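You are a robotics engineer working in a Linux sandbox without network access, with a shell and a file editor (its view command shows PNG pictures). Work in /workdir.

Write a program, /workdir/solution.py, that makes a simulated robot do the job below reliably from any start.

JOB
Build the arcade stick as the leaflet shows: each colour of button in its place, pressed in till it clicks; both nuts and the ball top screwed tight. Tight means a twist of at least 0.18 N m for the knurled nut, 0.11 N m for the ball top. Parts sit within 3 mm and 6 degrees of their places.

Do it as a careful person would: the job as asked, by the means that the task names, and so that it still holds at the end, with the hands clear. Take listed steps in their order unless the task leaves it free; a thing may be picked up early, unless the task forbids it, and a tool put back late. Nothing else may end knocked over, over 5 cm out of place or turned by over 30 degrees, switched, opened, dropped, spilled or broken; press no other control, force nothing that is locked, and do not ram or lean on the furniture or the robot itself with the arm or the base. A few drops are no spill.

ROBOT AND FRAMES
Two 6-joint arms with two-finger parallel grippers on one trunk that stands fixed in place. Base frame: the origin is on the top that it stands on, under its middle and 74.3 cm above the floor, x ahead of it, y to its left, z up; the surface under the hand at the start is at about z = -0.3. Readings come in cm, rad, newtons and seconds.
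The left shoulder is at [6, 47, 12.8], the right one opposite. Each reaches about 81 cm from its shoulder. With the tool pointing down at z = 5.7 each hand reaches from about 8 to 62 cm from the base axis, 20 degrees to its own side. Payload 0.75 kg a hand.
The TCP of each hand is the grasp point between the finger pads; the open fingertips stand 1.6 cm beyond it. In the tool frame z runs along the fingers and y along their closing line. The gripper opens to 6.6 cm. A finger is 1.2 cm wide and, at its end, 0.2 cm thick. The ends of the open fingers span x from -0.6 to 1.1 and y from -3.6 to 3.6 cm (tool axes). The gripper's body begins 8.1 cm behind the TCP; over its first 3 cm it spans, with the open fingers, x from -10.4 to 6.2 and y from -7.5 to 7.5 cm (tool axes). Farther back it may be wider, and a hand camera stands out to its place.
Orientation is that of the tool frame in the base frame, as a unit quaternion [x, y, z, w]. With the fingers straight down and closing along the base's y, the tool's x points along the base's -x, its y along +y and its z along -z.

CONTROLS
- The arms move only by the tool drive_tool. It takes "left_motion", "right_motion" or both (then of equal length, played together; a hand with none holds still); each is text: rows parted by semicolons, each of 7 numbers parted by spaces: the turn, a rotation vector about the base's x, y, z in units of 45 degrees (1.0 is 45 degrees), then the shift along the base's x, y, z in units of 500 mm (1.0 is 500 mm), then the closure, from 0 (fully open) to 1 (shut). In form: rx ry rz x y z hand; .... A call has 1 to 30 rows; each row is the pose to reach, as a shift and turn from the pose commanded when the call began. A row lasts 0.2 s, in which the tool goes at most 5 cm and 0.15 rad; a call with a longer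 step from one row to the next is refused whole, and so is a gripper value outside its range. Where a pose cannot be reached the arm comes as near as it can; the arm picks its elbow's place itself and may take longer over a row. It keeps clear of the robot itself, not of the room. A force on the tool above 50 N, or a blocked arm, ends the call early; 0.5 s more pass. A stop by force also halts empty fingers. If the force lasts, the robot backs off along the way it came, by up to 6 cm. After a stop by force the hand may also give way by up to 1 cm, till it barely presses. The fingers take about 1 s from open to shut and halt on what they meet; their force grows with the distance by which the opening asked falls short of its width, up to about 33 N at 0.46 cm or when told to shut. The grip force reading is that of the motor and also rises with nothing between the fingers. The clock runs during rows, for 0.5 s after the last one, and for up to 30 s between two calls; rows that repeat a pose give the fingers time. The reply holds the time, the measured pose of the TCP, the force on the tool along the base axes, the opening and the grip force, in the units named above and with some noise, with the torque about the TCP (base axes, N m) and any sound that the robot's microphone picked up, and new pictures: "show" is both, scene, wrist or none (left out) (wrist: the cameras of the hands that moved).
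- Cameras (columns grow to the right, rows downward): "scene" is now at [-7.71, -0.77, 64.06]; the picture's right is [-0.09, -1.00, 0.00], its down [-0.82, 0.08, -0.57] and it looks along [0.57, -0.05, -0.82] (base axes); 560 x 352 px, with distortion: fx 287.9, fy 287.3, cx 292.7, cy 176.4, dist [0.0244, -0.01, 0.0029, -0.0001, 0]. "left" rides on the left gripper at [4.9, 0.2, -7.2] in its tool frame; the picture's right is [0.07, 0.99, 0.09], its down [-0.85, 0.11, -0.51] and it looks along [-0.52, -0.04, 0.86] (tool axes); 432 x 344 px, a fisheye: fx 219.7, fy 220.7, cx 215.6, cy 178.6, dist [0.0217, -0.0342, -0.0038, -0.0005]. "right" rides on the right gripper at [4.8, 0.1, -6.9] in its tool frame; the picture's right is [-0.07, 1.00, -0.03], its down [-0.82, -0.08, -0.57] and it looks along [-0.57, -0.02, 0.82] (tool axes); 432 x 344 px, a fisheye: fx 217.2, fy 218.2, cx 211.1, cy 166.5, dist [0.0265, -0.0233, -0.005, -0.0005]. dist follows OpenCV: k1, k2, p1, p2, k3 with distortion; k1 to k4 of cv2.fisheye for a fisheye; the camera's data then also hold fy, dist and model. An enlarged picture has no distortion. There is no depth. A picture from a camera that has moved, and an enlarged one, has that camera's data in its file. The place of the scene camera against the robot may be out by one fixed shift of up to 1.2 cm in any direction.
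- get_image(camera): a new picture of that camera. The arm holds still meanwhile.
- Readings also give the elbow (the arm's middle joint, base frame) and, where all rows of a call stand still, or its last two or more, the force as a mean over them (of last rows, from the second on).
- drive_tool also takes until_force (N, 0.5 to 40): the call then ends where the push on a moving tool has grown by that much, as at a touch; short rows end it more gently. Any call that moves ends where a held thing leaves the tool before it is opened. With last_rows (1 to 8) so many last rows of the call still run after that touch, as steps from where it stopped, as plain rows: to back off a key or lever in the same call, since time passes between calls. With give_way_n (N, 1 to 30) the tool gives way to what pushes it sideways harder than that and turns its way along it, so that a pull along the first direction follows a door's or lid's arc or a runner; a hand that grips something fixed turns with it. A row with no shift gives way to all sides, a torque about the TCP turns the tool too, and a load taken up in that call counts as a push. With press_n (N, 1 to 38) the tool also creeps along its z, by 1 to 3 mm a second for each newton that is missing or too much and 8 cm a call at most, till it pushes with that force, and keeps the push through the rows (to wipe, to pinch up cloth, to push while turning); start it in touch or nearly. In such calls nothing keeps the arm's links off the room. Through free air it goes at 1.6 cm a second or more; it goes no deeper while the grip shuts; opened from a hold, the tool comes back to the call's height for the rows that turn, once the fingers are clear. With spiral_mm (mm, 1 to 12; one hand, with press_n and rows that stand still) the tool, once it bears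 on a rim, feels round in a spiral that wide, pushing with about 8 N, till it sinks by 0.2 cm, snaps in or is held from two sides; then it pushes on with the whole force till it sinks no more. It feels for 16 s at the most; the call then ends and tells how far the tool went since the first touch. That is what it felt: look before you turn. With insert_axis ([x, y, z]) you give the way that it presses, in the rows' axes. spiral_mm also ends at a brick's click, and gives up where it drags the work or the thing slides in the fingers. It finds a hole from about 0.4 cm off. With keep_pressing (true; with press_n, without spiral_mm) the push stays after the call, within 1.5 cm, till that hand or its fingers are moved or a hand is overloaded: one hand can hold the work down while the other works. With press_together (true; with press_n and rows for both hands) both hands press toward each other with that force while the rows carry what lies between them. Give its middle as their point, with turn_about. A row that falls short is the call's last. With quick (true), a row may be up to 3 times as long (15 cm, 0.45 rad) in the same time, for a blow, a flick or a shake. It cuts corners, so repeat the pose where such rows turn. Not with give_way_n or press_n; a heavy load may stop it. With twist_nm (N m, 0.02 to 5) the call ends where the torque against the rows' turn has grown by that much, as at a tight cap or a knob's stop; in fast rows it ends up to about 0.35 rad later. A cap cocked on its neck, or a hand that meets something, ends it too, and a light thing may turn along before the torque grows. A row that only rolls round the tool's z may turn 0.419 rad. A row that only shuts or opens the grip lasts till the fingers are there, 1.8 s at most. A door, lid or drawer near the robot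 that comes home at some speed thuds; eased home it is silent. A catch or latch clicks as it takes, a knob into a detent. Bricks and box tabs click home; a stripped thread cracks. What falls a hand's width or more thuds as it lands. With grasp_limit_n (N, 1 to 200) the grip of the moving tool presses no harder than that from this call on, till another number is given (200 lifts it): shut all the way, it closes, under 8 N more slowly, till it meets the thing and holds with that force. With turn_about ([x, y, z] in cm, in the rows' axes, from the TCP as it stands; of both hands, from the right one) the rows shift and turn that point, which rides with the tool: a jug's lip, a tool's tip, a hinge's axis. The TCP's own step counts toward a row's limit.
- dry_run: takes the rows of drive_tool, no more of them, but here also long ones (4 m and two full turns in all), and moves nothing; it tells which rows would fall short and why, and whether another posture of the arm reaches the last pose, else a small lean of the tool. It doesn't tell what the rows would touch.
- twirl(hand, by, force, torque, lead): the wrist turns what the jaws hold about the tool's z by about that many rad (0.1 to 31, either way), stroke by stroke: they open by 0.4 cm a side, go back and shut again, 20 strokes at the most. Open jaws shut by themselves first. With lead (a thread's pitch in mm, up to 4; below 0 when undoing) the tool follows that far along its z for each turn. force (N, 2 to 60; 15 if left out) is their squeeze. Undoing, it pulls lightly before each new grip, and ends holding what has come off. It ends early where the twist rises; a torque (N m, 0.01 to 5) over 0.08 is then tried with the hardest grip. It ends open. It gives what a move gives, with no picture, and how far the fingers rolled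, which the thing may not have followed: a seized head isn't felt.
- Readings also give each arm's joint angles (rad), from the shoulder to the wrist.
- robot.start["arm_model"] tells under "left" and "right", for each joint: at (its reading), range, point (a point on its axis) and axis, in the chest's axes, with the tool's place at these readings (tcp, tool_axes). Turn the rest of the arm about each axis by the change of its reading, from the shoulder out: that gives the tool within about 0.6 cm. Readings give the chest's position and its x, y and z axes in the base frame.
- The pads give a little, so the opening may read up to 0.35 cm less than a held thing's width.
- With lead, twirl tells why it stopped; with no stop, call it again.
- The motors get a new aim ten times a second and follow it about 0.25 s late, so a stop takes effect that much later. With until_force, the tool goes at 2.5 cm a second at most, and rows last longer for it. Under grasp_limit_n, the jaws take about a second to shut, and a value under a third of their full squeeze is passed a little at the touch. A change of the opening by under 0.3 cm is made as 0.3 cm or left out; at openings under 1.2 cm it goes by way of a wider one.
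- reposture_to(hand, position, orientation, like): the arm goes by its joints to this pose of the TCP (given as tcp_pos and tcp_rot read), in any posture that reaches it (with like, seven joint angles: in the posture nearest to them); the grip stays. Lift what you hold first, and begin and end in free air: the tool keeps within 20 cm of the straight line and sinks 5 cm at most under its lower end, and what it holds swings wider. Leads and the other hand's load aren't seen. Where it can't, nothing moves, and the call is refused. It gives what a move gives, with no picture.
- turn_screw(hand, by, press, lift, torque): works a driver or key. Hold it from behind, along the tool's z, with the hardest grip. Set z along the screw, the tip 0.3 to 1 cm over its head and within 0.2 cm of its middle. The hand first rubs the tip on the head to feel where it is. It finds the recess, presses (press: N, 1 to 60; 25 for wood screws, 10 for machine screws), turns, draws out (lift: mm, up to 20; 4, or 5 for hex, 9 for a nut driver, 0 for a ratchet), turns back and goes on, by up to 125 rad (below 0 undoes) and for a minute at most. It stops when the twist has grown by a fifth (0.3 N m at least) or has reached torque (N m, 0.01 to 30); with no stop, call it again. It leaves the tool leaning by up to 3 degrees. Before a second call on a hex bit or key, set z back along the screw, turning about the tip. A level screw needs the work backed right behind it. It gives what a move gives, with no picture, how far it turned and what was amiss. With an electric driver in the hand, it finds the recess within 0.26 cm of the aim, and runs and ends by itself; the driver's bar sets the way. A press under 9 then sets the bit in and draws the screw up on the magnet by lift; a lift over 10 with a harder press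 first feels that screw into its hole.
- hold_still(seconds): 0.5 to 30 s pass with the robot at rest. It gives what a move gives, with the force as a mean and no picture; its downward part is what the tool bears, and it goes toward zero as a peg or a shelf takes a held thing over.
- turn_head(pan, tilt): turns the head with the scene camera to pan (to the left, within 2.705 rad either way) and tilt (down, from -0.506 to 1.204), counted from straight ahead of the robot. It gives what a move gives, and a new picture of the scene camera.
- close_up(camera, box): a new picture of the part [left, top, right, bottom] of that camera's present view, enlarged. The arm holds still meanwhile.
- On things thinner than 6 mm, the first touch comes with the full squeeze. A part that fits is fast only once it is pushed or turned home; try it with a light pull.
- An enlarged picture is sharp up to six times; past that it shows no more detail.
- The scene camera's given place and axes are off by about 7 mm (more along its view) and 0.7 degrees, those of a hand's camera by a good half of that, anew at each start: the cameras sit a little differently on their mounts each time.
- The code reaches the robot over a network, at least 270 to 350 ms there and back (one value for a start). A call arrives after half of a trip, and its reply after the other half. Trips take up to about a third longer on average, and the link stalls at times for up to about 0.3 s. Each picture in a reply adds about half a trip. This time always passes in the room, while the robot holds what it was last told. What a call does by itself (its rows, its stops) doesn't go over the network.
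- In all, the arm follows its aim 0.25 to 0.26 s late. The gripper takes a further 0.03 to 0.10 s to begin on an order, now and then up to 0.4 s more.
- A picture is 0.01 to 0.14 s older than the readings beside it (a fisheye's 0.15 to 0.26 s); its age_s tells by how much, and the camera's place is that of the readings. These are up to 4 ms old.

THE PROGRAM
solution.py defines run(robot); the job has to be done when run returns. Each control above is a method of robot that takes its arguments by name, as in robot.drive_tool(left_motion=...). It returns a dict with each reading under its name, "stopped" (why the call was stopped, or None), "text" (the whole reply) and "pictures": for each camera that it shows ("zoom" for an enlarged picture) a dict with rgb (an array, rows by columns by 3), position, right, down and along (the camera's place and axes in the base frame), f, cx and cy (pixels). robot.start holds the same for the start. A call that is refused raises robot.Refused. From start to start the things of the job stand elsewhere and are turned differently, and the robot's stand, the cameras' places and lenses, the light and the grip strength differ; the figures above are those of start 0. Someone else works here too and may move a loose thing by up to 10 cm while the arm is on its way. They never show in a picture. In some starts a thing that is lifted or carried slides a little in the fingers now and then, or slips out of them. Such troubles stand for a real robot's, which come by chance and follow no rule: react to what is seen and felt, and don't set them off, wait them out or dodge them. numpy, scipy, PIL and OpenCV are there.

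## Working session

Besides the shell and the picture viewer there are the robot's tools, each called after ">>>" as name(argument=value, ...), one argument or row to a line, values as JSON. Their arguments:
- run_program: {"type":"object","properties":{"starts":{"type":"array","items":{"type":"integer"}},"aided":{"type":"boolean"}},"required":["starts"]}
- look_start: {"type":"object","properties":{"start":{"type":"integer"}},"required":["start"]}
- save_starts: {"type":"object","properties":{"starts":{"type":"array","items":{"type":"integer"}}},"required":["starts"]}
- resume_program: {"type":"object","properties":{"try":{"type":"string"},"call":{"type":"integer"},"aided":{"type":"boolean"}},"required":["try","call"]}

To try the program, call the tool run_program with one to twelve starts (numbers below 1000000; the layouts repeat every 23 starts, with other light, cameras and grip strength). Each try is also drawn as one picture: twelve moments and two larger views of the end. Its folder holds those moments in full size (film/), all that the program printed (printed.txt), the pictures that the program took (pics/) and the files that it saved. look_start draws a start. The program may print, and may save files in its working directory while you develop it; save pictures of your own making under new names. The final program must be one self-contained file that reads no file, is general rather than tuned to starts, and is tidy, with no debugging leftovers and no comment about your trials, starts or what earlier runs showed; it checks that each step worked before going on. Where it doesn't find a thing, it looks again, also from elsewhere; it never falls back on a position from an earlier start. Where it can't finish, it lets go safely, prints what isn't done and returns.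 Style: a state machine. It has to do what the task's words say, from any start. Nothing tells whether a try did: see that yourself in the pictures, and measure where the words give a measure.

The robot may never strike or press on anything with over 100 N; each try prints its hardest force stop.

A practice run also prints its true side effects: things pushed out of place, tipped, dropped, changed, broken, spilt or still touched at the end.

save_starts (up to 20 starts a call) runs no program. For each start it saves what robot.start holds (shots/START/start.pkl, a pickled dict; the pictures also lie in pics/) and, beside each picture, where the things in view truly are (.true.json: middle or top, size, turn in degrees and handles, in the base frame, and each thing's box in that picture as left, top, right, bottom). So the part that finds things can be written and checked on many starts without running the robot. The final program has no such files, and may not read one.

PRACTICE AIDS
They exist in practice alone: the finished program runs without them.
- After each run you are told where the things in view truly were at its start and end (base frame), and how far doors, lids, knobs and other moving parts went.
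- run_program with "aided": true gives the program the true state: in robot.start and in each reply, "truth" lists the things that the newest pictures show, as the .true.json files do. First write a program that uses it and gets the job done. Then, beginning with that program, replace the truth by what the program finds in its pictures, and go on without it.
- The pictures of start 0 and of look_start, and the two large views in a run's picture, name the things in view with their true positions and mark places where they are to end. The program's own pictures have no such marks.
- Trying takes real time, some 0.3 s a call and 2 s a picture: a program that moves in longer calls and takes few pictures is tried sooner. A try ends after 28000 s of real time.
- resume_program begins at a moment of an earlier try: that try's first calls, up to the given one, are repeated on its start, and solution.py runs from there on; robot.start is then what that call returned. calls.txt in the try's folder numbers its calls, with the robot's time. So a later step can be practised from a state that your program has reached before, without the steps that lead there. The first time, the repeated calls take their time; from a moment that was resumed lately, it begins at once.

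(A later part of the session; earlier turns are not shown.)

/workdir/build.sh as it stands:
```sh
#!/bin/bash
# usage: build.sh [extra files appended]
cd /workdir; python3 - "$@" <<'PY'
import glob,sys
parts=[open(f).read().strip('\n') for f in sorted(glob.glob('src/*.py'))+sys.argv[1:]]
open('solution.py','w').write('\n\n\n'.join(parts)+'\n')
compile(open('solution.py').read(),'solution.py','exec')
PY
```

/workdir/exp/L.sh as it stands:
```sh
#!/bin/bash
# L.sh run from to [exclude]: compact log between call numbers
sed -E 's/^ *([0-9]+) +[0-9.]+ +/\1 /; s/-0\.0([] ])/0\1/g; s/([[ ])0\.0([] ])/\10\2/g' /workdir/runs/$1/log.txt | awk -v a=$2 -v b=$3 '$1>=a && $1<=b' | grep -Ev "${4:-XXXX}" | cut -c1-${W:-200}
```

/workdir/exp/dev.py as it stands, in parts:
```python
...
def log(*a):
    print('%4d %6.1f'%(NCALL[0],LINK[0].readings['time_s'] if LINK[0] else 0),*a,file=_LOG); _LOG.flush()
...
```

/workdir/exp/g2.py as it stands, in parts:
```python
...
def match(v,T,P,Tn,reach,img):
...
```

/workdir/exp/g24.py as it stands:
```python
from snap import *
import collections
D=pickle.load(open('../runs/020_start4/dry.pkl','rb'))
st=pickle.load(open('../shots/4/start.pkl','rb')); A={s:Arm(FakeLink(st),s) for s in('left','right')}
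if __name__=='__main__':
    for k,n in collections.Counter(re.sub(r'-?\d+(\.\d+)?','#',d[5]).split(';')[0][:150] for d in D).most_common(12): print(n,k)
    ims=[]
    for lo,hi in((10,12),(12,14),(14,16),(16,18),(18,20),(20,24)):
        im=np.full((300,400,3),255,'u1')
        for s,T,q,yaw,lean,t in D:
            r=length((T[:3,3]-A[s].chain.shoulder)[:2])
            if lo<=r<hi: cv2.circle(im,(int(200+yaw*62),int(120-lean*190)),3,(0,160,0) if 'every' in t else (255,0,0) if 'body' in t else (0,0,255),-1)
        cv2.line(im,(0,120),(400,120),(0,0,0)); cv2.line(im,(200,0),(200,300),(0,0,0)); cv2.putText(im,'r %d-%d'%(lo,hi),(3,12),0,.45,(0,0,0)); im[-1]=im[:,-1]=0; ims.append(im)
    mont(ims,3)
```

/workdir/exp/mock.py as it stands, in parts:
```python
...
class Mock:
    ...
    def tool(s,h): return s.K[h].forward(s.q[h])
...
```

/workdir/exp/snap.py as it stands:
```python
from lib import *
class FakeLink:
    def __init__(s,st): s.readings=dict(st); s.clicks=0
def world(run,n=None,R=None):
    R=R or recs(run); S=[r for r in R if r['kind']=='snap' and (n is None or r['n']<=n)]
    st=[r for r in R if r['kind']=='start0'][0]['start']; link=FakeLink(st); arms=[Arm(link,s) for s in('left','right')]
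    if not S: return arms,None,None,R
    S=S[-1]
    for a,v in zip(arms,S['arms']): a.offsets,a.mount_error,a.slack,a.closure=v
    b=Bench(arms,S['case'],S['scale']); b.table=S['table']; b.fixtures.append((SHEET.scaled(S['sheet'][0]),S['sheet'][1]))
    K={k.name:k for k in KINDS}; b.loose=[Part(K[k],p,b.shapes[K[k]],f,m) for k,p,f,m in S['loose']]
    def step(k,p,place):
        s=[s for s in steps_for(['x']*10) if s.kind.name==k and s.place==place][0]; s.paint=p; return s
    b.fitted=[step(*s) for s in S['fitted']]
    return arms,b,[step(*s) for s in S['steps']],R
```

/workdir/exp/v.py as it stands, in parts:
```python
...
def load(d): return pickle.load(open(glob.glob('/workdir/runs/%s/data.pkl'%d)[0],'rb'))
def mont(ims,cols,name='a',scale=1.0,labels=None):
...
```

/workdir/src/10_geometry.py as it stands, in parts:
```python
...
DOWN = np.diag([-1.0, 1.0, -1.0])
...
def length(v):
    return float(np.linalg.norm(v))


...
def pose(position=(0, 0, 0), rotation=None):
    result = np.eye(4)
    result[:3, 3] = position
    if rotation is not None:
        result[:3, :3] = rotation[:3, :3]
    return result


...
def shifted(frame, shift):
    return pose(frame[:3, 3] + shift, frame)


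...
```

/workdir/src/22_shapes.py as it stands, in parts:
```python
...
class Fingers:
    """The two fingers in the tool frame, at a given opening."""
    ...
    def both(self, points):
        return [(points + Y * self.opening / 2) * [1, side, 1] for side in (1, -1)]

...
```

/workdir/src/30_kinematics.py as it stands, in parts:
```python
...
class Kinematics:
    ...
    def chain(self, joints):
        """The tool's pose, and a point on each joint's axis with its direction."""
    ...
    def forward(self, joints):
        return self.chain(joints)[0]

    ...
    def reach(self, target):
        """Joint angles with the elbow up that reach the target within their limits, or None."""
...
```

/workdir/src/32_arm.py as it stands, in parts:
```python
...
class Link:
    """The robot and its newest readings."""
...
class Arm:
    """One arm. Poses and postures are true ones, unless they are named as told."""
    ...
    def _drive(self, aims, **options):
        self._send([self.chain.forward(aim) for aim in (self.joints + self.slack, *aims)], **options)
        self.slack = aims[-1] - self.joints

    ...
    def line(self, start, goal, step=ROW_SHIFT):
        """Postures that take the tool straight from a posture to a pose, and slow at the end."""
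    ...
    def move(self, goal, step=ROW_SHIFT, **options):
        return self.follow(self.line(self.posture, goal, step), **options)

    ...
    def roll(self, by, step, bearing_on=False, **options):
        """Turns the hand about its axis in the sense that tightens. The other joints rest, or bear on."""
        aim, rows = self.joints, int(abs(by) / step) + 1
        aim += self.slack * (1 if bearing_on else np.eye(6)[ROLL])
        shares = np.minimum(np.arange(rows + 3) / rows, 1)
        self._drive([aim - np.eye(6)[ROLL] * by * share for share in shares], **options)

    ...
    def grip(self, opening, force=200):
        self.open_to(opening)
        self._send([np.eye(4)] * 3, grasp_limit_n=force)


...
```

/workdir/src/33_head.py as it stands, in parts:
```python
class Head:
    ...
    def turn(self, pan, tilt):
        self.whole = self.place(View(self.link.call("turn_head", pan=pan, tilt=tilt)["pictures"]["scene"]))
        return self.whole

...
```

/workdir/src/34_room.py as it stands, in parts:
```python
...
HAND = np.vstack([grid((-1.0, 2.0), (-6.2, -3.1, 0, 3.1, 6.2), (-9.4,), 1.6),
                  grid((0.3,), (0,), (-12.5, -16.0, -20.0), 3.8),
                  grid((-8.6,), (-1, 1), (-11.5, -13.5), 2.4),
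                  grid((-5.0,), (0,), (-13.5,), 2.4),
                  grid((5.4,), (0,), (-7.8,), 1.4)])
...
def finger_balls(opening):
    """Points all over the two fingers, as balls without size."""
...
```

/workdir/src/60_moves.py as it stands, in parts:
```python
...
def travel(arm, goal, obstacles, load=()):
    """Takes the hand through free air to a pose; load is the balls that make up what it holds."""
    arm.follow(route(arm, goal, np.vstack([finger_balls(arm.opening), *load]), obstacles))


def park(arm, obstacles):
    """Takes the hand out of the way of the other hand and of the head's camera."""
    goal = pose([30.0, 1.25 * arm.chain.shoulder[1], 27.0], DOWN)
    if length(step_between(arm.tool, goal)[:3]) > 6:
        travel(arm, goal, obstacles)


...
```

View /workdir/pics/a.png

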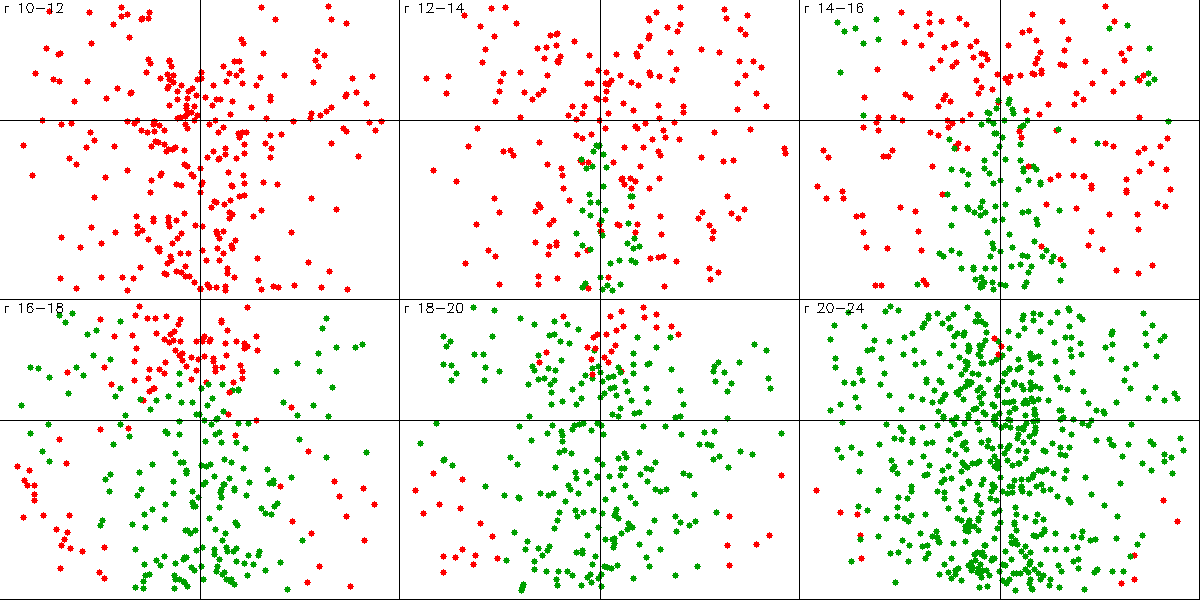

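```bash
cd /workdir/exp && cat > g25.py <<'E'
from g24 import *
from scipy.optimize import minimize
tr=[d for d in D if length((d[1][:3,3]-A[d[0]].chain.shoulder)[:2])>24]
print('trunk',len(tr),sum('every' not in d[5] for d in tr),[ (d[1][:2,3].round(0).tolist(),round(d[3],1),round(d[4],1)) for d in tr if 'every' not in d[5]][:8])
B=[d for d in D if length((d[1][:3,3]-A[d[0]].chain.shoulder)[:2])<=24 and 'joint' not in d[5]]
T=np.array([shifted(d[1],-A[d[0]].chain.shoulder*[1,1,0]) for d in B]); ok=np.array(['every' in d[5] for d in B])
def pts(P): return np.einsum('nij,mj->nmi',T[:,:3,:3],P)+T[:,None,:3,3]
def cyl(P,r,h,k=0.):
    a=np.hypot(P[...,0],P[...,1])-r+k; b=P[...,2]-h+k; return np.hypot(np.maximum(a,0),np.maximum(b,0))+np.minimum(np.maximum(a,b),0)-k
for op in(0,2.5,4.6,6.6):
    balls=np.vstack([HAND,finger_balls(op)]); P=pts(balls[:,:3])
    def gap(x): return (np.minimum(cyl(P,x[0],x[1],2),cyl(P,x[2],x[3],2))-balls[:,3]).min(1)
    best=min((minimize(lambda x:np.logaddexp(0,-gap(x)*np.where(ok,1,-1)/.2).sum(),x0,method='Nelder-Mead') for x0 in([12,4,9,16],[12,9,8,18],[11,12,8,25])),key=lambda r:r.fun); g=gap(best.x)
    print(op,best.x,'err',((g>0)!=ok).sum(),'worst false ok %.2f false bad %.2f'%(g[~ok].max(),g[ok].min()))
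r=np.hypot(T[:,0,3],T[:,1,3]); i=np.argsort(np.where(ok,r,99))[:12]
for j in i: print(B[j][0][0],'r %.1f b %.1f z %.1f yaw %.2f lean %.2f'%(r[j],math.atan2(T[j,1,3],T[j,0,3]),T[j,2,3],B[j][3],B[j][4]))
E
python3 g25.py; python3 - <<'E'
import json,glob,numpy as np
R=[]
for n in range(20):
    T=json.load(open(glob.glob('/workdir/shots/%d/pics/*scene.true.json'%n)[0]))['things']
    R+=[(round(float(np.hypot(t['centre'][0]-6,abs(t['centre'][1])-47)),1),n,t['name'][:5]) for t in T]
print(sorted(R)[:22])
E
```

```text
trunk 998 225 [([2.0, -10.0], -1.1, -0.4), ([0.0, -8.0], -2.2, 0.6), ([5.0, -10.0], 0.1, -0.2), ([7.0, -13.0], 0.7, -0.5), ([-2.0, -10.0], 0.2, -0.4), ([4.0, -6.0], -0.9, -0.6), ([10.0, -8.0], 2.8, 0.3), ([8.0, 0.0], -0.8, -0.2)]
0 [11.84  8.02  8.37 18.47] err 142 worst false ok 2.05 false bad -2.66
2.5 [11.54  8.22  7.99 18.11] err 126 worst false ok 1.93 false bad -2.27
4.6 [11.36  8.24  5.23 37.68] err 106 worst false ok 2.01 false bad -1.15
6.6 [10.96  8.33  5.23 37.57] err 84 worst false ok 2.26 false bad -1.24
r r 12.3 b 1.6 z 2.0 yaw 0.05 lean -0.35
r r 12.4 b 1.3 z 1.4 yaw 0.32 lean -0.74
r r 12.8 b -2.1 z 1.7 yaw 0.00 lean -0.83
r r 13.0 b 2.0 z 2.9 yaw -0.00 lean -0.13
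r r 13.0 b 0.7 z 2.5 yaw 0.11 lean -0.25
r r 13.0 b 1.5 z 2.6 yaw -0.28 lean -0.66
r r 13.1 b -2.1 z 2.5 yaw 0.01 lean -0.59
r r 13.1 b -0.1 z 1.7 yaw 0.05 lean -0.18
l r 13.1 b -0.9 z 2.9 yaw 0.03 lean -0.61
r r 13.1 b 1.5 z 2.6 yaw 0.56 lean -0.62
r r 13.2 b 2.2 z 1.7 yaw -0.28 lean -0.48
l r 13.3 b 1.3 z 2.8 yaw 0.54 lean -0.68
[(12.4, 7, 'knurl'), (12.7, 1, 'large'), (13.4, 6, 'knurl'), (13.7, 9, 'large'), (13.9, 7, 'large'), (14.3, 19, 'knurl'), (14.9, 1, 'large'), (14.9, 11, 'knurl'), (15.3, 17, 'ball '), (15.3, 18, 'large'), (15.4, 11, 'large'), (15.5, 16, 'joyst'), (15.5, 16, 'knurl'), (15.9, 9, 'knurl'), (16.1, 0, 'knurl'), (16.2, 17, 'large'), (16.4, 14, 'squar'), (16.8, 15, 'knurl'), (17.1, 5, 'large'), (17.5, 6, 'joyst'), (18.0, 15, 'large'), (18.1, 7, 'large')]
```

```bash
cd /workdir/exp && cat > g26.py <<'E'
from g24 import *
im=np.full((460,330,3),255,'u1'); im2=np.full((460,330,3),255,'u1'); im3=np.full((460,400,3),255,'u1')
for s,T,q,yaw,lean,t in D:
    m=1 if s=='right' else -1; p=T[:3,3]-A[s].chain.shoulder; col=(0,160,0) if 'every' in t else (255,0,0)
    if length(p[:2])<24:
        if abs(yaw)<.5 and lean<-.1: cv2.circle(im,(int(120+p[0]*14),int(230-m*p[1]*14)),3,col,-1)
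        if abs(yaw)<.3: cv2.circle(im3,(int((length(p[:2])-10)*40),int(180-lean*300)),3,col,-1)
    else: cv2.circle(im2,(int(80+T[0,3]*11),int(230-m*T[1,3]*11)),3,col,-1)
cv2.circle(im,(120,230),14*12,(0,0,0)); cv2.circle(im2,(80,230),110,(0,0,0)); cv2.line(im3,(0,180),(400,180),(0,0,0))
for r in range(10,20,2): cv2.line(im3,((r-10)*40,0),((r-10)*40,460),(180,180,180))
mont([im,im2,im3],3)
E
python3 g26.py
```

```text
(no output)
```

View /workdir/pics/a.png

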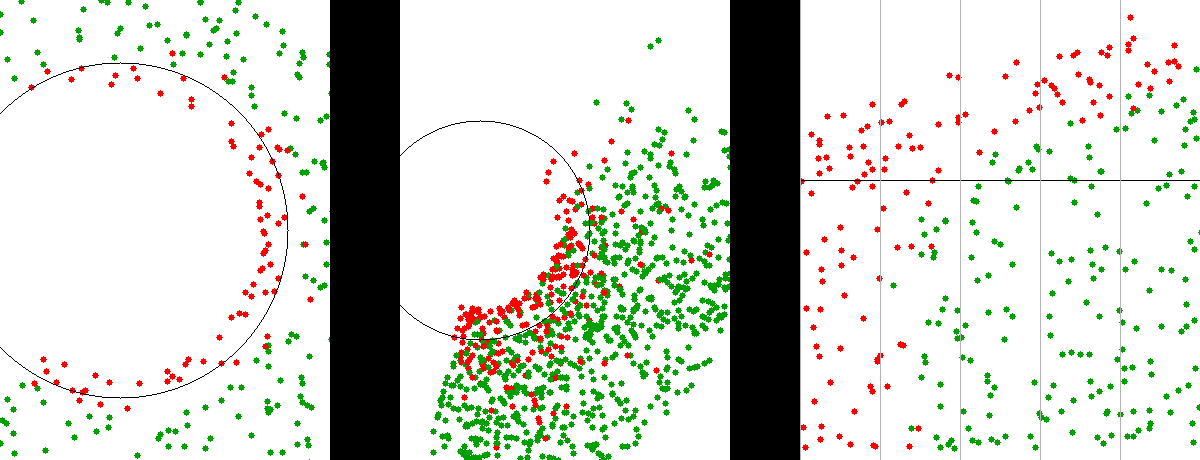

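```bash
cd /workdir/exp && cat > g27.py <<'E'
from g24 import *
from scipy.optimize import minimize
def prep(sel,org):
    B=[d for d in D if sel(length((d[1][:3,3]-A[d[0]].chain.shoulder)[:2])) and 'joint' not in d[5]]
    T=np.array([np.diag([1,1 if d[0]=='right' else -1,1,1])@shifted(d[1],-org*A[d[0]].chain.shoulder*[1,1,0]) for d in B]); return B,T,np.array(['every' in d[5] for d in B])
def box(P,hx,hy,k,cx,cy,h):
    k=np.clip(k,0,min(hx,hy)); o=np.abs(P[...,:2]-[cx,cy])-[hx-k,hy-k]; a=np.linalg.norm(np.maximum(o,0),axis=-1)+np.minimum(o.max(-1),0)-k; b=P[...,2]-h
    return np.hypot(np.maximum(a,0),np.maximum(b,0))+np.minimum(np.maximum(a,b),0)
def fit(T,ok,balls,X0):
    P=np.einsum('nij,mj->nmi',T[:,:3,:3],balls[:,:3])+T[:,None,:3,3]
    def gap(x): return (np.min([box(P,*b) for b in x.reshape(-1,6)],0)-balls[:,3]).min(1)
    best=min((least_squares(lambda x:np.sqrt(np.logaddexp(0,-gap(x)*np.where(ok,1,-1)/.15)+1e-9),np.array(x0,float),max_nfev=40) for x0 in X0),key=lambda r:r.cost); g=gap(best.x)
    print(best.x.round(1),'err',((g>0)!=ok).sum(),'false ok %.2f false bad %.2f'%(g[~ok].max(),g[ok].min())); return g
if __name__=='__main__':
  for op in(4.6,6.6):
    balls=np.vstack([HAND,np.c_[np.vstack(Fingers(op).both(Fingers.BODY)),np.zeros(24)]])
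    B,T,ok=prep(lambda r:r<=22,1); fit(T,ok,balls,([11,10,5,0,0,8,7,7,5,0,0,18],[12,11,9,0,-1,4,9,9,8,0,0,15]))
    B,T,ok=prep(lambda r:r>24,0); fit(T,ok,balls,([7,7,6,0,0,5,3,3,2,-2,0,30],[6,6,6,0,0,10,3,3,2,0,0,18]))
E
time python3 g27.py
```

```text
[11.3 10.5  9.4 -0.1 -0.2  7.8 10.9  4.6  2.6 -3.5 -0.3 18.3] err 89 false ok 1.36 false bad -1.40
[ 4.7  5.6  6.   1.  -0.1  5.5  0.8  2.6 22.  -0.8  0.2 30. ] err 42 false ok 1.17 false bad -1.02
[11.6 10.1  9.6 -0.4 -0.2  7.7 13.2  4.4  3.5 -7.9 -0.7 37.4] err 69 false ok 1.08 false bad -0.93
[   4.1    5.3   15.1    1.     0.3    5.8    1.     2.2 -101.6   -1.     0.3   30. ] err 36 false ok 0.93 false bad -0.92
real	0m19.764s
user	0m33.836s
sys	0m0.749s
```

```bash
cd /workdir/exp && cat > g28.py <<'E'
from snap import *
for s in (0,1,2,4,5,7,8,9,10,11):
    arms,b,steps,R=world('019_start%d'%s)
    if b is None: continue
    o=[]
    for a in arms:
      for lean in(-.2,-.8):
        q=a.chain.reach(pose(a.chain.shoulder*[1,1,0]+[13,0,2],turn(-Y*lean)@DOWN)); o.append((a.chain.forward(q-a.offsets)-a.chain.forward(q))[0,3])
    print(s,np.array(o))
E
python3 g28.py; grep -h "body" ../runs/015_start6/log.txt | head -3 | cut -c1-330; ./L.sh 015_start6 233 250 | cut -c1-100
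```

```text
0 [-0.28 -0.21  0.11  0.14]
1 [-0.67 -0.5   0.29  0.27]
2 [ 0.75  0.52 -0.47 -0.32]
5 [-0.1  -0.12  0.05  0.12]
8 [ 0.45  0.3  -0.2  -0.13]
9 [-0.17 -0.09 -0.34 -0.17]
10 [ 0.13  0.04 -0.33 -0.25]
11 [ 0.91  0.65 -0.24 -0.1 ]
 239  504.9   >> drive_tool ["left hand out of reach, approached as far as the arm can: row 17 (row 17: the arm would meet the robot's body; short by 1.9 cm and 0.017 rad)"]
 241  507.3   >> drive_tool ["left hand out of reach, approached as far as the arm can: row 5 (row 5: the arm would meet the robot's body; short by 0.7 cm and 0.0 rad)"]
 244  516.4   >> drive_tool ["left hand out of reach, approached as far as the arm can: row 19 (row 19: the arm would meet the robot's body; short by 2.4 cm and 0.0 rad)"]
233 >> twirl ['fingers rolled: 0.0', 'strokes: 0', 'stopped: the jaws are shut, and hold nothing']
233 twirl {'by': 31, 'force': 20, 'torque': 0.27, 'lead': 1.0} [0 0.0 0 0.0 0 0.0] open 0 M [ 0.21  
233 release miss [-1.0 -2.8 0] z 1.91
238 case 0.99 246 [0.3 -0.7 0.3 0.3 -0.1 0]
238 CHECK None panel z 4.49 
238 STEP knurled nut left cost 4.1 lean 0.16  r 13 43
239 >> drive_tool ["left hand out of reach, approached as far as the arm can: row 17 (row 17: the ar
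240 hover 0.85 [2.9 4.2 3.4 -0.1 -0.1 0]
241 >> drive_tool ["left hand out of reach, approached as far as the arm can: row 5 (row 5: the arm 
241 SETBACK grasp something is in the hand's way
243 STEP knurled nut left cost 3.3 lean 0.00  r 14 43
244 >> drive_tool ["left hand out of reach, approached as far as the arm can: row 19 (row 19: the ar
245 hover 0.77 [0.3 0.5 -2.1 -0.1 0.1 0]
246 >> drive_tool ["left hand out of reach, approached as far as the arm can: row 1 (row 1: the arm 
246 SETBACK grasp something is in the hand's way
248 STEP knurled nut left cost 3.6 lean 0.00  r 14 43
249 >> drive_tool ["left hand out of reach, approached as far as the arm can: row 6 (row 6: the arm 
250 hover 0.75 [0.2 0.2 -0.4 0 0 0]
```

```bash
cd /workdir
cat > exp/W.py <<'E'
"""W.py run [from to]: compact screwing log"""
import sys,re
a,b=(int(sys.argv[2]),int(sys.argv[3])) if len(sys.argv)>2 else (0,1e9); o=''
for l in open('/workdir/runs/%s/log.txt'%sys.argv[1]):
    m=re.match(r' *(\d+) +[\d.]+ +(.*)',l)
    if not m or not a<=int(m[1])<=b: continue
    x=m[2]; r=re.match(r'roll (\S+) got (\S+) (\w*) M (\S+) lead \S+ at (\[.*\]) w (\S+)',x); I=lambda s:'('+','.join('%d'%round(float(v)) for v in s[1:-1].split())+')'
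    if r:
        by=float(r[1]); o+=' B%s'%I(r[5]) if by<0 else ' %s'%r[4] if by<.1 else '\n%s F%.1f%s M%s %s w%s'%(m[1],float(r[2]),r[3],r[4],I(r[5]),r[6])
    elif x.startswith('settle'): o+=' s%s%s'%(x[7],I(x[9:]))
    elif x.startswith('case'): o+=' case'+I(x[x.index('['):])
    elif x.startswith(('STEP','SETB','CHECK')): o+='\n'+m[1]+' '+x[:60]
print(o)
E
python3 exp/W.py 019_start11 640 900
```

```text
653 STEP knurled nut left cost 3.5 lean 0.00  r 15 49
657 SETBACK grasp something is in the hand's way
676 STEP knurled nut left cost 3.9 lean 0.16  r 15 49 s1(0,0,1) s2(0,1,-1) case(1,0,0,0,0,0)
693 F1.5 M0.09 (-1,1,11) w2.41 case(0,0,-1,0,0,0)
697 CHECK 0.55 panel z 4.27 TRUE [1.2 0.0] z [5.4, 6.7] tilt 0 case(-1,0,0,0,0,0) s1(1,0,-1)
703 F0.8STOP M-0.01 (-1,1,6) w2.20 B(-1,3,6) s3(0,-1,1) 0.01 0.00 0.02 0.02 0.04 0.02 0.04 -0.03 -0.03 0.01 B(-1,0,9) s1(1,0,0)
724 F0.6STOP M0.01 (-1,2,7) w2.21 B(0,3,7) s1(-1,0,-2) 0.08 0.02 0.06 0.04 0.01 -0.02 -0.02 0.01 0.03 -0.01 B(-1,1,6) s2(0,0,1)
744 F2.9STOP M-0.05 (-1,5,11) w2.21 B(-2,6,16) s1(1,0,-2) 0.04 0.02 0.04 0.06 0.02 0.05 0.02 0.03 0.01 0.03 B(-3,2,6) s2(0,1,-1)
764 F4.7 M0.03 (-3,5,7) w2.24 B(-5,2,6) s2(0,0,-1)
770 F4.7 M0.06 (-3,6,7) w2.31 B(-2,4,5) s3(0,0,1)
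777 F4.7 M-0.00 (-3,6,8) w2.21 B(-2,6,5) s2(-1,-1,0)
783 F4.7 M0.06 (-3,8,7) w2.31 B(-3,8,5) s2(0,-1,1)
789 F4.7 M0.00 (-3,9,8) w2.22 B(-2,9,5) s2(1,0,-1)
795 F4.7 M0.31 (-2,10,6) w2.22 B(-1,10,5) s2(1,0,1)
801 F3.3STOP M0.00 (-1,19,12) w0.00 B(-15,13,18)
804 SETBACK screw something is in the hand's way case(9,-1,0,0,0,-7)
809 CHECK 0.07 panel z 4.33 TRUE [0.9 1.1] z [4.9, 6.2] tilt 0 case(0,0,0,0,0,0) s1(0,1,-1)
814 F3.6STOP M-0.02 (5,8,10) w0.00 B(-7,2,17)
817 SETBACK screw something is in the hand's way
822 SETBACK check the case is not where it was
826 SETBACK check the case is not where it was
830 SETBACK check the case is not where it was case(18,15,0,0,0,-4)
834 CHECK -0.10 panel z 4.35 TRUE [2.0 0.5] z [4.9, 6.2] tilt 0 case(0,0,0,0,0,0) s1(-1,0,0)
839 F1.9STOP M-0.01 (-2,-1,17) w0.00 B(-4,0,23)
842 SETBACK screw something is in the hand's way
```

```bash
cd /workdir && n=$(grep "STEP knurled" runs/019_start2/log.txt | head -1 | awk '{print $1}'); python3 exp/W.py 019_start2 $n 900 | cut -c1-150 | sed 's/panel z.*TRUE//' | head -48
```

```text
 case(0,0,0,0,0,0)
487 CHECK 0.07  [1.1 -0.1] z [4.9, 5.4] tilt 0
487 STEP knurled nut left cost 2.7 lean 0.00  r 28 48 s1(0,-1,0) s1(-1,1,0) case(0,1,1,-1,0,0)
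507 SETBACK insert the knurled nut catches on its way in case(0,0,0,0,0,0) s1(0,0,0) case(0,0,0,0,0,0)
523 F1.5 M0.05 (0,1,13) w2.29 case(1,-1,-1,1,0,0)
527 CHECK 0.42  [1.9 -1.1] z [5.9, 7.3] tilt 0 case(-1,-1,0,0,0,0) s2(0,1,0)
534 F0.9STOP M-0.07 (1,1,8) w2.36 B(0,2,7) s1(-1,0,0) 0.06 0.06 0.10 0.08 0.07 0.03 0.03 0.03 0.06 0.01 B(-1,2,8) s1(1,0,0)
553 F0.3STOP M-0.07 (0,0,8) w2.32 B(1,1,8) s1(0,0,-2) 0.09 0.01 0.04 0.02 0.07 -0.00 0.02 0.02 -0.00 -0.02 B(-1,2,7) s3(1,-1,-1)
574 F0.9STOP M-0.00 (-1,-1,7) w2.27 B(-1,2,8) s1(0,1,-2) 0.09 0.03 0.02 0.04 0.05 0.03 -0.02 0.03 0.00 0.03 B(0,2,6) s1(0,0,-1)
593 F0.6STOP M-0.05 (0,0,7) w2.34 B(1,2,7) s1(0,0,-1) 0.05 0.09 0.02 0.07 0.04 -0.01 0.01 0.03 -0.00 0.02 B(0,2,6) s1(0,0,0)
612 F0.9STOP M0.00 (-1,0,8) w2.29 B(-1,2,9) s1(0,1,1) 0.06 0.09 0.08 0.03 0.05 0.02 0.05 0.06 0.03 0.03 B(0,1,9) s3(0,-1,-1)
634 F4.7 M0.06 (1,0,6) w2.36 B(0,-1,5) s1(0,1,-1)
640 F0.9STOP M-0.00 (0,0,6) w2.27 B(-1,4,7) s1(-1,0,0) 0.07 0.07 0.07 0.03 0.01 0.02 0.02 -0.02 -0.01 0.01 B(1,1,8) s2(0,0,-1)
661 F4.7 M0.04 (-2,1,7) w2.32 B(-4,-4,5) case(0,-1,0,0,0,0)
667 CHECK 0.31  [1.3 -0.3] z [5.7, 7.0] tilt 0
667 STEP knurled nut left cost 2.7 lean 0.00  r 46 40 s1(-1,0,-2) s2(0,-1,0) case(1,0,0,0,0,0) s1(0,0,-1) case(0,1,0,0,0,0)
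689 F1.5 M0.03 (-2,0,8) w2.34 case(0,0,0,0,0,0)
693 CHECK 0.54  [0.9 1.2] z [5.9, 7.3] tilt 0 case(-1,-1,0,0,0,0) s1(0,1,-2)
700 F4.7 M0.06 (-1,0,5) w2.29 B(-4,-8,4) s4(0,1,-1)
709 F1.2STOP M-0.07 (0,0,8) w2.29 B(-1,2,9) s1(0,0,0) 0.04 -0.02 0.01 0.05 0.01 0.03 0.01 -0.02 -0.01 -0.02 B(2,0,8) s1(1,0,-1)
728 F1.2STOP M-0.03 (1,0,6) w2.27 B(0,2,6) s2(0,0,0) 0.00 0.03 -0.02 -0.04 -0.01 -0.06 -0.01 0.02 -0.01 0.04 B(0,1,8) s2(0,0,0)
749 F0.8STOP M-0.07 (0,0,9) w2.29 B(0,2,9) s2(0,-1,-1) 0.04 -0.01 -0.01 0.00 -0.02 -0.03 0.00 0.01 -0.02 0.00 B(-1,-1,7) s2(-1,0,-1)
770 F1.2STOP M-0.07 (0,0,7) w2.27 B(0,2,8) s1(0,1,1) 0.05 0.11 0.03 -0.03 0.06 0.01 -0.02 0.00 -0.04 0.01 B(1,1,9) s1(0,0,-1)
789 F1.3STOP M-0.06 (0,-1,6) w2.27 B(-1,2,8) s3(0,0,0) -0.01 -0.00 -0.02 -0.03 -0.02 -0.00 0.01 -0.01 0.03 -0.01 B(1,0,8) s2(0,0,1)
812 F4.7 M0.08 (1,0,9) w2.29 B(2,-2,5) s1(0,0,2)
818 F1.8STOP M-0.06 (0,0,9) w2.36 B(-1,2,11) s3(0,0,-1) -0.02 0.05 -0.01 -0.01 -0.05 -0.03 -0.02 0.02 -0.04 0.01 B(1,0,8) case(0,0,0,0,0,0)
839 CHECK 0.14  [2.2 1.3] z [5.6, 7.0] tilt 0
839 STEP dust washer left cost 0.0 lean 0.00  r 42 44 s1(0,-1,1) s3(0,0,0) case(-1,1,0,0,0,0) s1(0,1,-2) case(0,0,0,0,0,0) case(0,0,0,0,0,0)
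868 CHECK -0.13  [1.7 0.9] z [5.4, 5.7] tilt 0
868 STEP shaft sleeve left cost 0.0 lean 0.00  r 50 44 s1(0,-1,1) s1(-1,0,0) case(-1,-1,-2,0,0,0) s1(0,1,2) case(0,0,0,0,0,0) case(1,0,2,0,1,0)
897 CHECK -0.03  [2.8 0.9] z [5.7, 8.7] tilt 0
897 STEP ball top left cost 0.0 lean 0.00  r 26 44 s1(0,2,-1)
```

```bash
cd /workdir && n=$(grep "STEP knurled" runs/019_start5/log.txt | head -1 | awk '{print $1}'); python3 exp/W.py 019_start5 $n 1000 | cut -c1-130 | sed 's/panel z.*TRUE//' | head -60
```

```text
 case(0,0,1,0,0,0)
487 CHECK 0.05  [-0.8 0.1] z [4.7, 5.2] tilt 0
487 STEP knurled nut left cost 3.5 lean 0.08  r 31 58 s1(0,-1,0) s1(0,0,0) case(0,0,-1,0,0,0) s2(0,-2,-1) case(0,0,0,0,0,0)
506 F1.5 M0.08 (0,0,17) w2.25 case(0,-1,0,0,0,0)
510 CHECK 0.75  [0.3 0.0] z [5.8, 7.2] tilt 0 case(-1,-1,0,0,0,0) s2(0,0,1)
518 F4.7 M0.07 (-1,0,8) w2.22 B(-6,4,8) s7(-6,1,-3)
531 F-0.0 M-0.00 (-4,3,5) w2.24 B(-17,0,30)
534 SETBACK screw a straight move leaves the arm's reach case(2,-3,-1,0,0,3)
539 CHECK 0.58  [-0.3 0.4] z [5.8, 7.1] tilt 0 case(1,0,0,0,0,0) s4(-1,0,1)
549 F4.7 M0.07 (0,1,8) w2.23 B(-1,4,19) s6(-7,0,7)
561 F-0.0 M-0.02 (-4,3,15) w2.30 B(-11,0,24)
565 SETBACK screw something is in the hand's way case(-6,-4,0,0,-1,1)
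569 CHECK 0.59  [0.5 -0.1] z [5.7, 7.1] tilt 0 case(2,0,1,0,0,0) s1(1,1,1)
575 F4.7 M0.04 (-1,1,8) w2.23 B(-1,2,6) s1(0,0,-1)
582 F4.7 M0.02 (-1,2,7) w2.33 B(1,3,8) s1(1,0,0)
589 F4.7 M0.06 (-1,3,8) w2.24 B(-2,2,5) s1(0,0,-1)
596 F4.7 M0.03 (-2,3,7) w2.34 B(-2,2,5) s1(0,0,-2)
603 F4.7 M0.06 (-1,4,6) w2.23 B(-2,4,5) s1(0,1,1)
610 F4.7 M0.05 (-3,4,9) w2.34 B(-4,4,5) s2(0,0,1)
618 F4.7STOP M-0.04 (-2,5,8) w2.24 B(-7,1,6) s3(1,0,1) 0.29 0.27 0.17 -0.01 0.14 0.19 0.30 0.34 case(-4,1,-1,0,0,1)
637 CHECK 0.15  [0.1 0.6] z [5.2, 6.5] tilt 0
637 STEP knurled nut left cost 2.7 lean 0.00  r 36 53 s1(0,-1,1) s1(-1,0,0) case(1,0,1,0,0,0)
655 F1.5 M0.02 (1,1,14) w2.25 case(0,0,-1,0,0,0)
659 CHECK 0.59  [0.3 0.3] z [5.8, 7.2] tilt 0 case(0,0,0,0,0,0) s4(-1,1,-2)
668 F2.3STOP M-0.27 (-1,5,6) w2.13 B(-1,5,12) s2(-1,-1,-1) 0.02 0.02 0.05 0.01 0.06 -0.00 0.04 -0.03 0.05 -0.02 B(-4,3,9) s1(0,0,0
689 F4.7 M0.07 (4,5,8) w2.22 B(-1,3,5) s2(1,0,2)
697 F4.7 M0.01 (-1,8,9) w2.23 B(-2,8,5) s2(0,0,0)
705 F4.7 M0.07 (1,8,7) w2.25 B(2,9,5) s1(1,1,-1)
712 F4.7 M0.01 (-1,11,7) w2.30 B(-1,10,5) s4(-1,2,-2)
722 F4.7 M0.05 (-2,13,5) w2.24 B(-3,9,5) s1(-1,0,0)
729 F4.7 M0.03 (-1,13,7) w2.33 B(-3,12,5) s3(0,0,2)
738 F4.7 M0.00 (-1,14,9) w2.23 B(0,15,5) s2(1,0,-1)
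746 F4.7 M0.04 (-1,14,7) w2.34 B(-1,12,5) s1(0,0,2)
753 F3.1STOP M-0.28 (-1,16,10) w2.24 B(-3,16,15) s3(-1,0,-1) 0.33 0.33 case(-13,-5,0,0,0,-4)
765 CHECK -0.11  [0.2 0.0] z [5.2, 6.5] tilt 0
765 STEP dust washer left cost 0.1 lean 0.00  r 46 53 s1(0,-1,-1) s2(0,-1,0) case(0,1,1,-1,0,0) s1(1,0,0) case(0,0,0,0,0,0) case(0
792 CHECK -0.02  [1.0 0.6] z [5.2, 5.5] tilt 0
792 STEP shaft sleeve left cost 0.0 lean 0.00  r 56 53 s1(-2,1,-1) s2(0,1,-1) case(0,0,0,0,0,0) s1(1,1,0) case(0,0,0,0,0,0) case(0
819 CHECK -0.17  [0.9 1.6] z [5.5, 8.4] tilt 0
821 STEP ball top left cost 0.0 lean 0.00  r 37 53 s1(-1,1,-1) s1(0,0,0) case(0,0,0,0,0,0)
837 F1.5 M0.08 (-1,-1,47) w3.20 case(0,-1,0,1,0,0)
841 CHECK 0.54  [-0.2 -0.4] z [9.2, 12.3] tilt  case(-1,0,0,0,0,0) s1(0,1,1)
847 F2.8STOP M-0.02 (-2,2,43) w3.05 B(-3,3,50) s2(1,0,-1) 0.06 0.04 0.03 0.06 0.01 0.04 0.03 0.08 0.04 0.02 B(-1,2,44) s1(1,0,-2)
867 F0.8STOP M-0.02 (-3,3,42) w2.90 B(-3,4,45) s4(0,1,-5) 0.04 0.05 0.02 0.03 0.04 0.03 0.05 0.02 0.02 0.00 B(-3,4,41) s1(0,0,-1)
890 F4.7 M0.08 (0,5,41) w2.90 B(0,6,33) s2(0,-1,1)
898 F4.7 M0.05 (-3,6,43) w3.15 B(-3,7,35) s1(0,0,2)
905 F4.7 M0.04 (-2,7,46) w3.10 B(-2,6,37) s1(0,-1,0)
912 F4.7 M0.09 (-2,7,42) w3.17 B(-2,8,33) s2(1,0,-1)
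919 F0.7STOP M-0.06 (-4,7,43) w3.06 B(-4,10,44) s4(0,1,0) 0.05 0.05 0.03 0.04 0.03 0.02 0.01 0.00 0.01 -0.03 B(-4,9,45) s1(1,0,0)
941 F0.3STOP M-0.03 (-4,8,43) w3.09 B(-5,9,43) s3(0,0,-2) 0.03 0.04 0.07 0.08 0.08 0.04 0.04 0.05 0.04 0.01 B(-6,8,46) s3(-1,0,0)
965 F4.7 M0.02 (-5,10,44) w3.21 B(-4,10,34) s1(1,0,-2)
972 F4.7 M0.05 (-6,12,42) w3.12 B(-6,12,34) case(-13,-5,0,0,0,0)
978 CHECK -0.14  [0.5 -0.3] z [8.6, 11.8] tilt 
```

```bash
cd /workdir && cat > exp/e13.py <<'E'
def run(robot):
    link=Link(robot); LINK[0]=link
    for side in('left','right'):
      a=Arm(link,side); park(a,[]); a.grip(3.2); sh=a.chain.shoulder*[1,1,0]
      for r in(53,38):
        T=pose(sh+[r,0,12],turn(Z*2.35)@DOWN); travel(a,T,[])
        for way,share,step in((1,1,.4),(1,.5,.4),(1,0,.4),(-1,0,.4),(1,0,.2),(1,0,.1),(1,.5,.2)):
            a.move(shifted(T,-way*1.5*Z)); a.move(T,1.2); p=a.tool[:3,3]; q=a.joints; o=[]
            a._drive([q+a.slack*share]*3); o.append(a.tool[:3,3]-p)
            for by in(4.7,-4.7): a.roll(by,step,bearing_on=True); o.append(a.tool[:3,3]-p)
            log(side[0],r,way,share,step,*[np.rint(x*10).astype(int) for x in o],np.rint((a.joints-q)*1e3).astype(int))
      park(a,[])
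E
./build.sh exp/dev.py exp/e13.py && python3 exp/mock.py 0
```

```text
Traceback (most recent call last):
  File "/workdir/exp/mock.py", line 123, in <module>
    m=Mock(); run(m)
              ~~~^^^
  File "/workdir/solution.py", line 2203, in run
    a=Arm(link,side); park(a,[]); a.grip(3.2); sh=a.chain.shoulder*[1,1,0]
  File "/workdir/solution.py", line 723, in __init__
    self.lens = View(start["pictures"][side])
                     ~~~~~~~~~~~~~~~~~^^^^^^
KeyError: 'right'
```

>>> run_program(
  starts=[5],
  aided=true,
)

```text
start 5: the program crashed; ended at 397 s after 103 calls; force stops 0; side effects: none; picture: runs/021_start5/film.png
truly, at the start (base frame, cm): arcade stick case middle [35.7, -10.7, 3.0], turned -84.0 degrees; joystick unit middle [19.1, -10.8, 3.7], turned -17.0 degrees; square gate middle [21.1, 13.1, 0.0], turned 145.0 degrees; mounting plate middle [40.5, 22.8, 1.4], turned -81.0 degrees; dust washer middle [37.9, 14.2, 1.1], turned -81.0 degrees; shaft sleeve middle [47.0, 9.3, 1.1], turned 176.0 degrees; knurled nut middle [26.8, 25.4, 0.3], turned 109.0 degrees; knurled nut middle [29.5, 20.0, 0.3], turned -17.0 degrees; ball top middle [12.6, 10.8, 1.2], turned 36.0 degrees; large arcade button middle [29.9, -33.9, 1.1], turned 9.0 degrees; large arcade button middle [46.5, -46.7, 1.1], turned -155.0 degrees; large arcade button middle [49.0, -34.2, 1.1], turned 47.0 degrees; large arcade button middle [57.1, -47.6, 1.1], turned 60.0 degrees; large arcade button middle [50.0, -17.2, 1.1], turned 83.0 degrees; large arcade button middle [49.1, -1.0, 1.1], turned -172.0 degrees; large arcade button middle [22.5, -42.6, 1.1], turned 68.0 degrees
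truly, at the end (base frame, cm): arcade stick case middle [35.7, -10.7, 3.0], turned -84.0 degrees; joystick unit middle [19.1, -10.8, 3.7], turned -17.0 degrees; square gate middle [21.1, 13.1, 0.0], turned 145.0 degrees; mounting plate middle [40.5, 22.8, 1.4], turned -81.0 degrees; dust washer middle [37.9, 14.2, 1.1], turned -81.0 degrees; shaft sleeve middle [47.0, 9.3, 1.1], turned 176.0 degrees; knurled nut middle [26.8, 25.4, 0.3], turned 109.0 degrees; knurled nut middle [29.5, 20.0, 0.3], turned -17.0 degrees; ball top middle [12.6, 10.8, 1.2], turned 36.0 degrees; large arcade button middle [29.9, -33.9, 1.1], turned 9.0 degrees; large arcade button middle [46.5, -46.7, 1.1], turned -155.0 degrees; large arcade button middle [49.0, -34.2, 1.1], turned 47.0 degrees; large arcade button middle [57.1, -47.6, 1.1], turned 60.0 degrees; large arcade button middle [50.0, -17.2, 1.1], turned 83.0 degrees; large arcade button middle [49.1, -1.0, 1.1], turned -172.0 degrees; large arcade button middle [22.5, -42.6, 1.1], turned 68.0 degrees
Traceback (most recent call last):
  File "solution.py", line 2203, in run
    a=Arm(link,side); park(a,[]); a.grip(3.2); sh=a.chain.shoulder*[1,1,0]
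  File "solution.py", line 723, in __init__
    self.lens = View(start["pictures"][side])
                     ~~~~~~~~~~~~~~~~~^^^^^^
KeyError: 'right'
```

```bash
cd /workdir && cut -c12- runs/021_start5/log.txt | tr -s ' '
```

```text
 l 53 1 1 0.4 [0 0 0] [2 0 6] [1 0 5] [ -1 -1 -14 0 10 -11]
 l 53 1 0.5 0.4 [1 0 2] [ 1 1 -10] [ 0 1 -16] [ -3 36 -11 4 7 -4]
 l 53 1 0 0.4 [ 0 0 -1] [ 0 0 -9] [ 0 0 -11] [ 0 19 4 1 -5 -7]
 l 53 -1 0 0.4 [ 0 0 -2] [ -1 0 -11] [ -1 0 -11] [ -1 12 16 0 -13 1]
 l 53 1 0 0.2 [ 0 1 -3] [-1 0 -9] [ 0 1 -8] [ -2 13 5 2 -6 -10]
 l 53 1 0 0.1 [-1 0 0] [ 0 1 -4] [ -2 1 -10] [-2 17 2 2 5 -1]
 l 53 1 0.5 0.2 [1 0 0] [ 1 0 -2] [ 1 0 -6] [-1 8 5 2 -8 -7]
 l 38 1 1 0.4 [0 0 0] [ 3 0 10] [3 1 4] [ -3 2 -18 2 10 -4]
 l 38 1 0.5 0.4 [0 1 0] [3 1 6] [2 0 1] [-3 4 -7 4 -2 -9]
 l 38 1 0 0.4 [-1 1 0] [1 1 3] [ 1 0 -4] [-1 12 -4 0 2 -5]
 l 38 -1 0 0.4 [0 0 0] [3 1 2] [ 3 1 -4] [ -3 18 -11 3 3 -7]
 l 38 1 0 0.2 [0 0 0] [2 1 2] [ 1 0 -4] [-1 15 -5 3 0 -2]
 l 38 1 0 0.1 [0 0 0] [0 1 2] [ 0 1 -4] [-3 11 -1 3 0 -1]
 l 38 1 0.5 0.2 [1 0 0] [ 2 -1 5] [1 0 0] [-1 0 -1 1 -5 -1]
```

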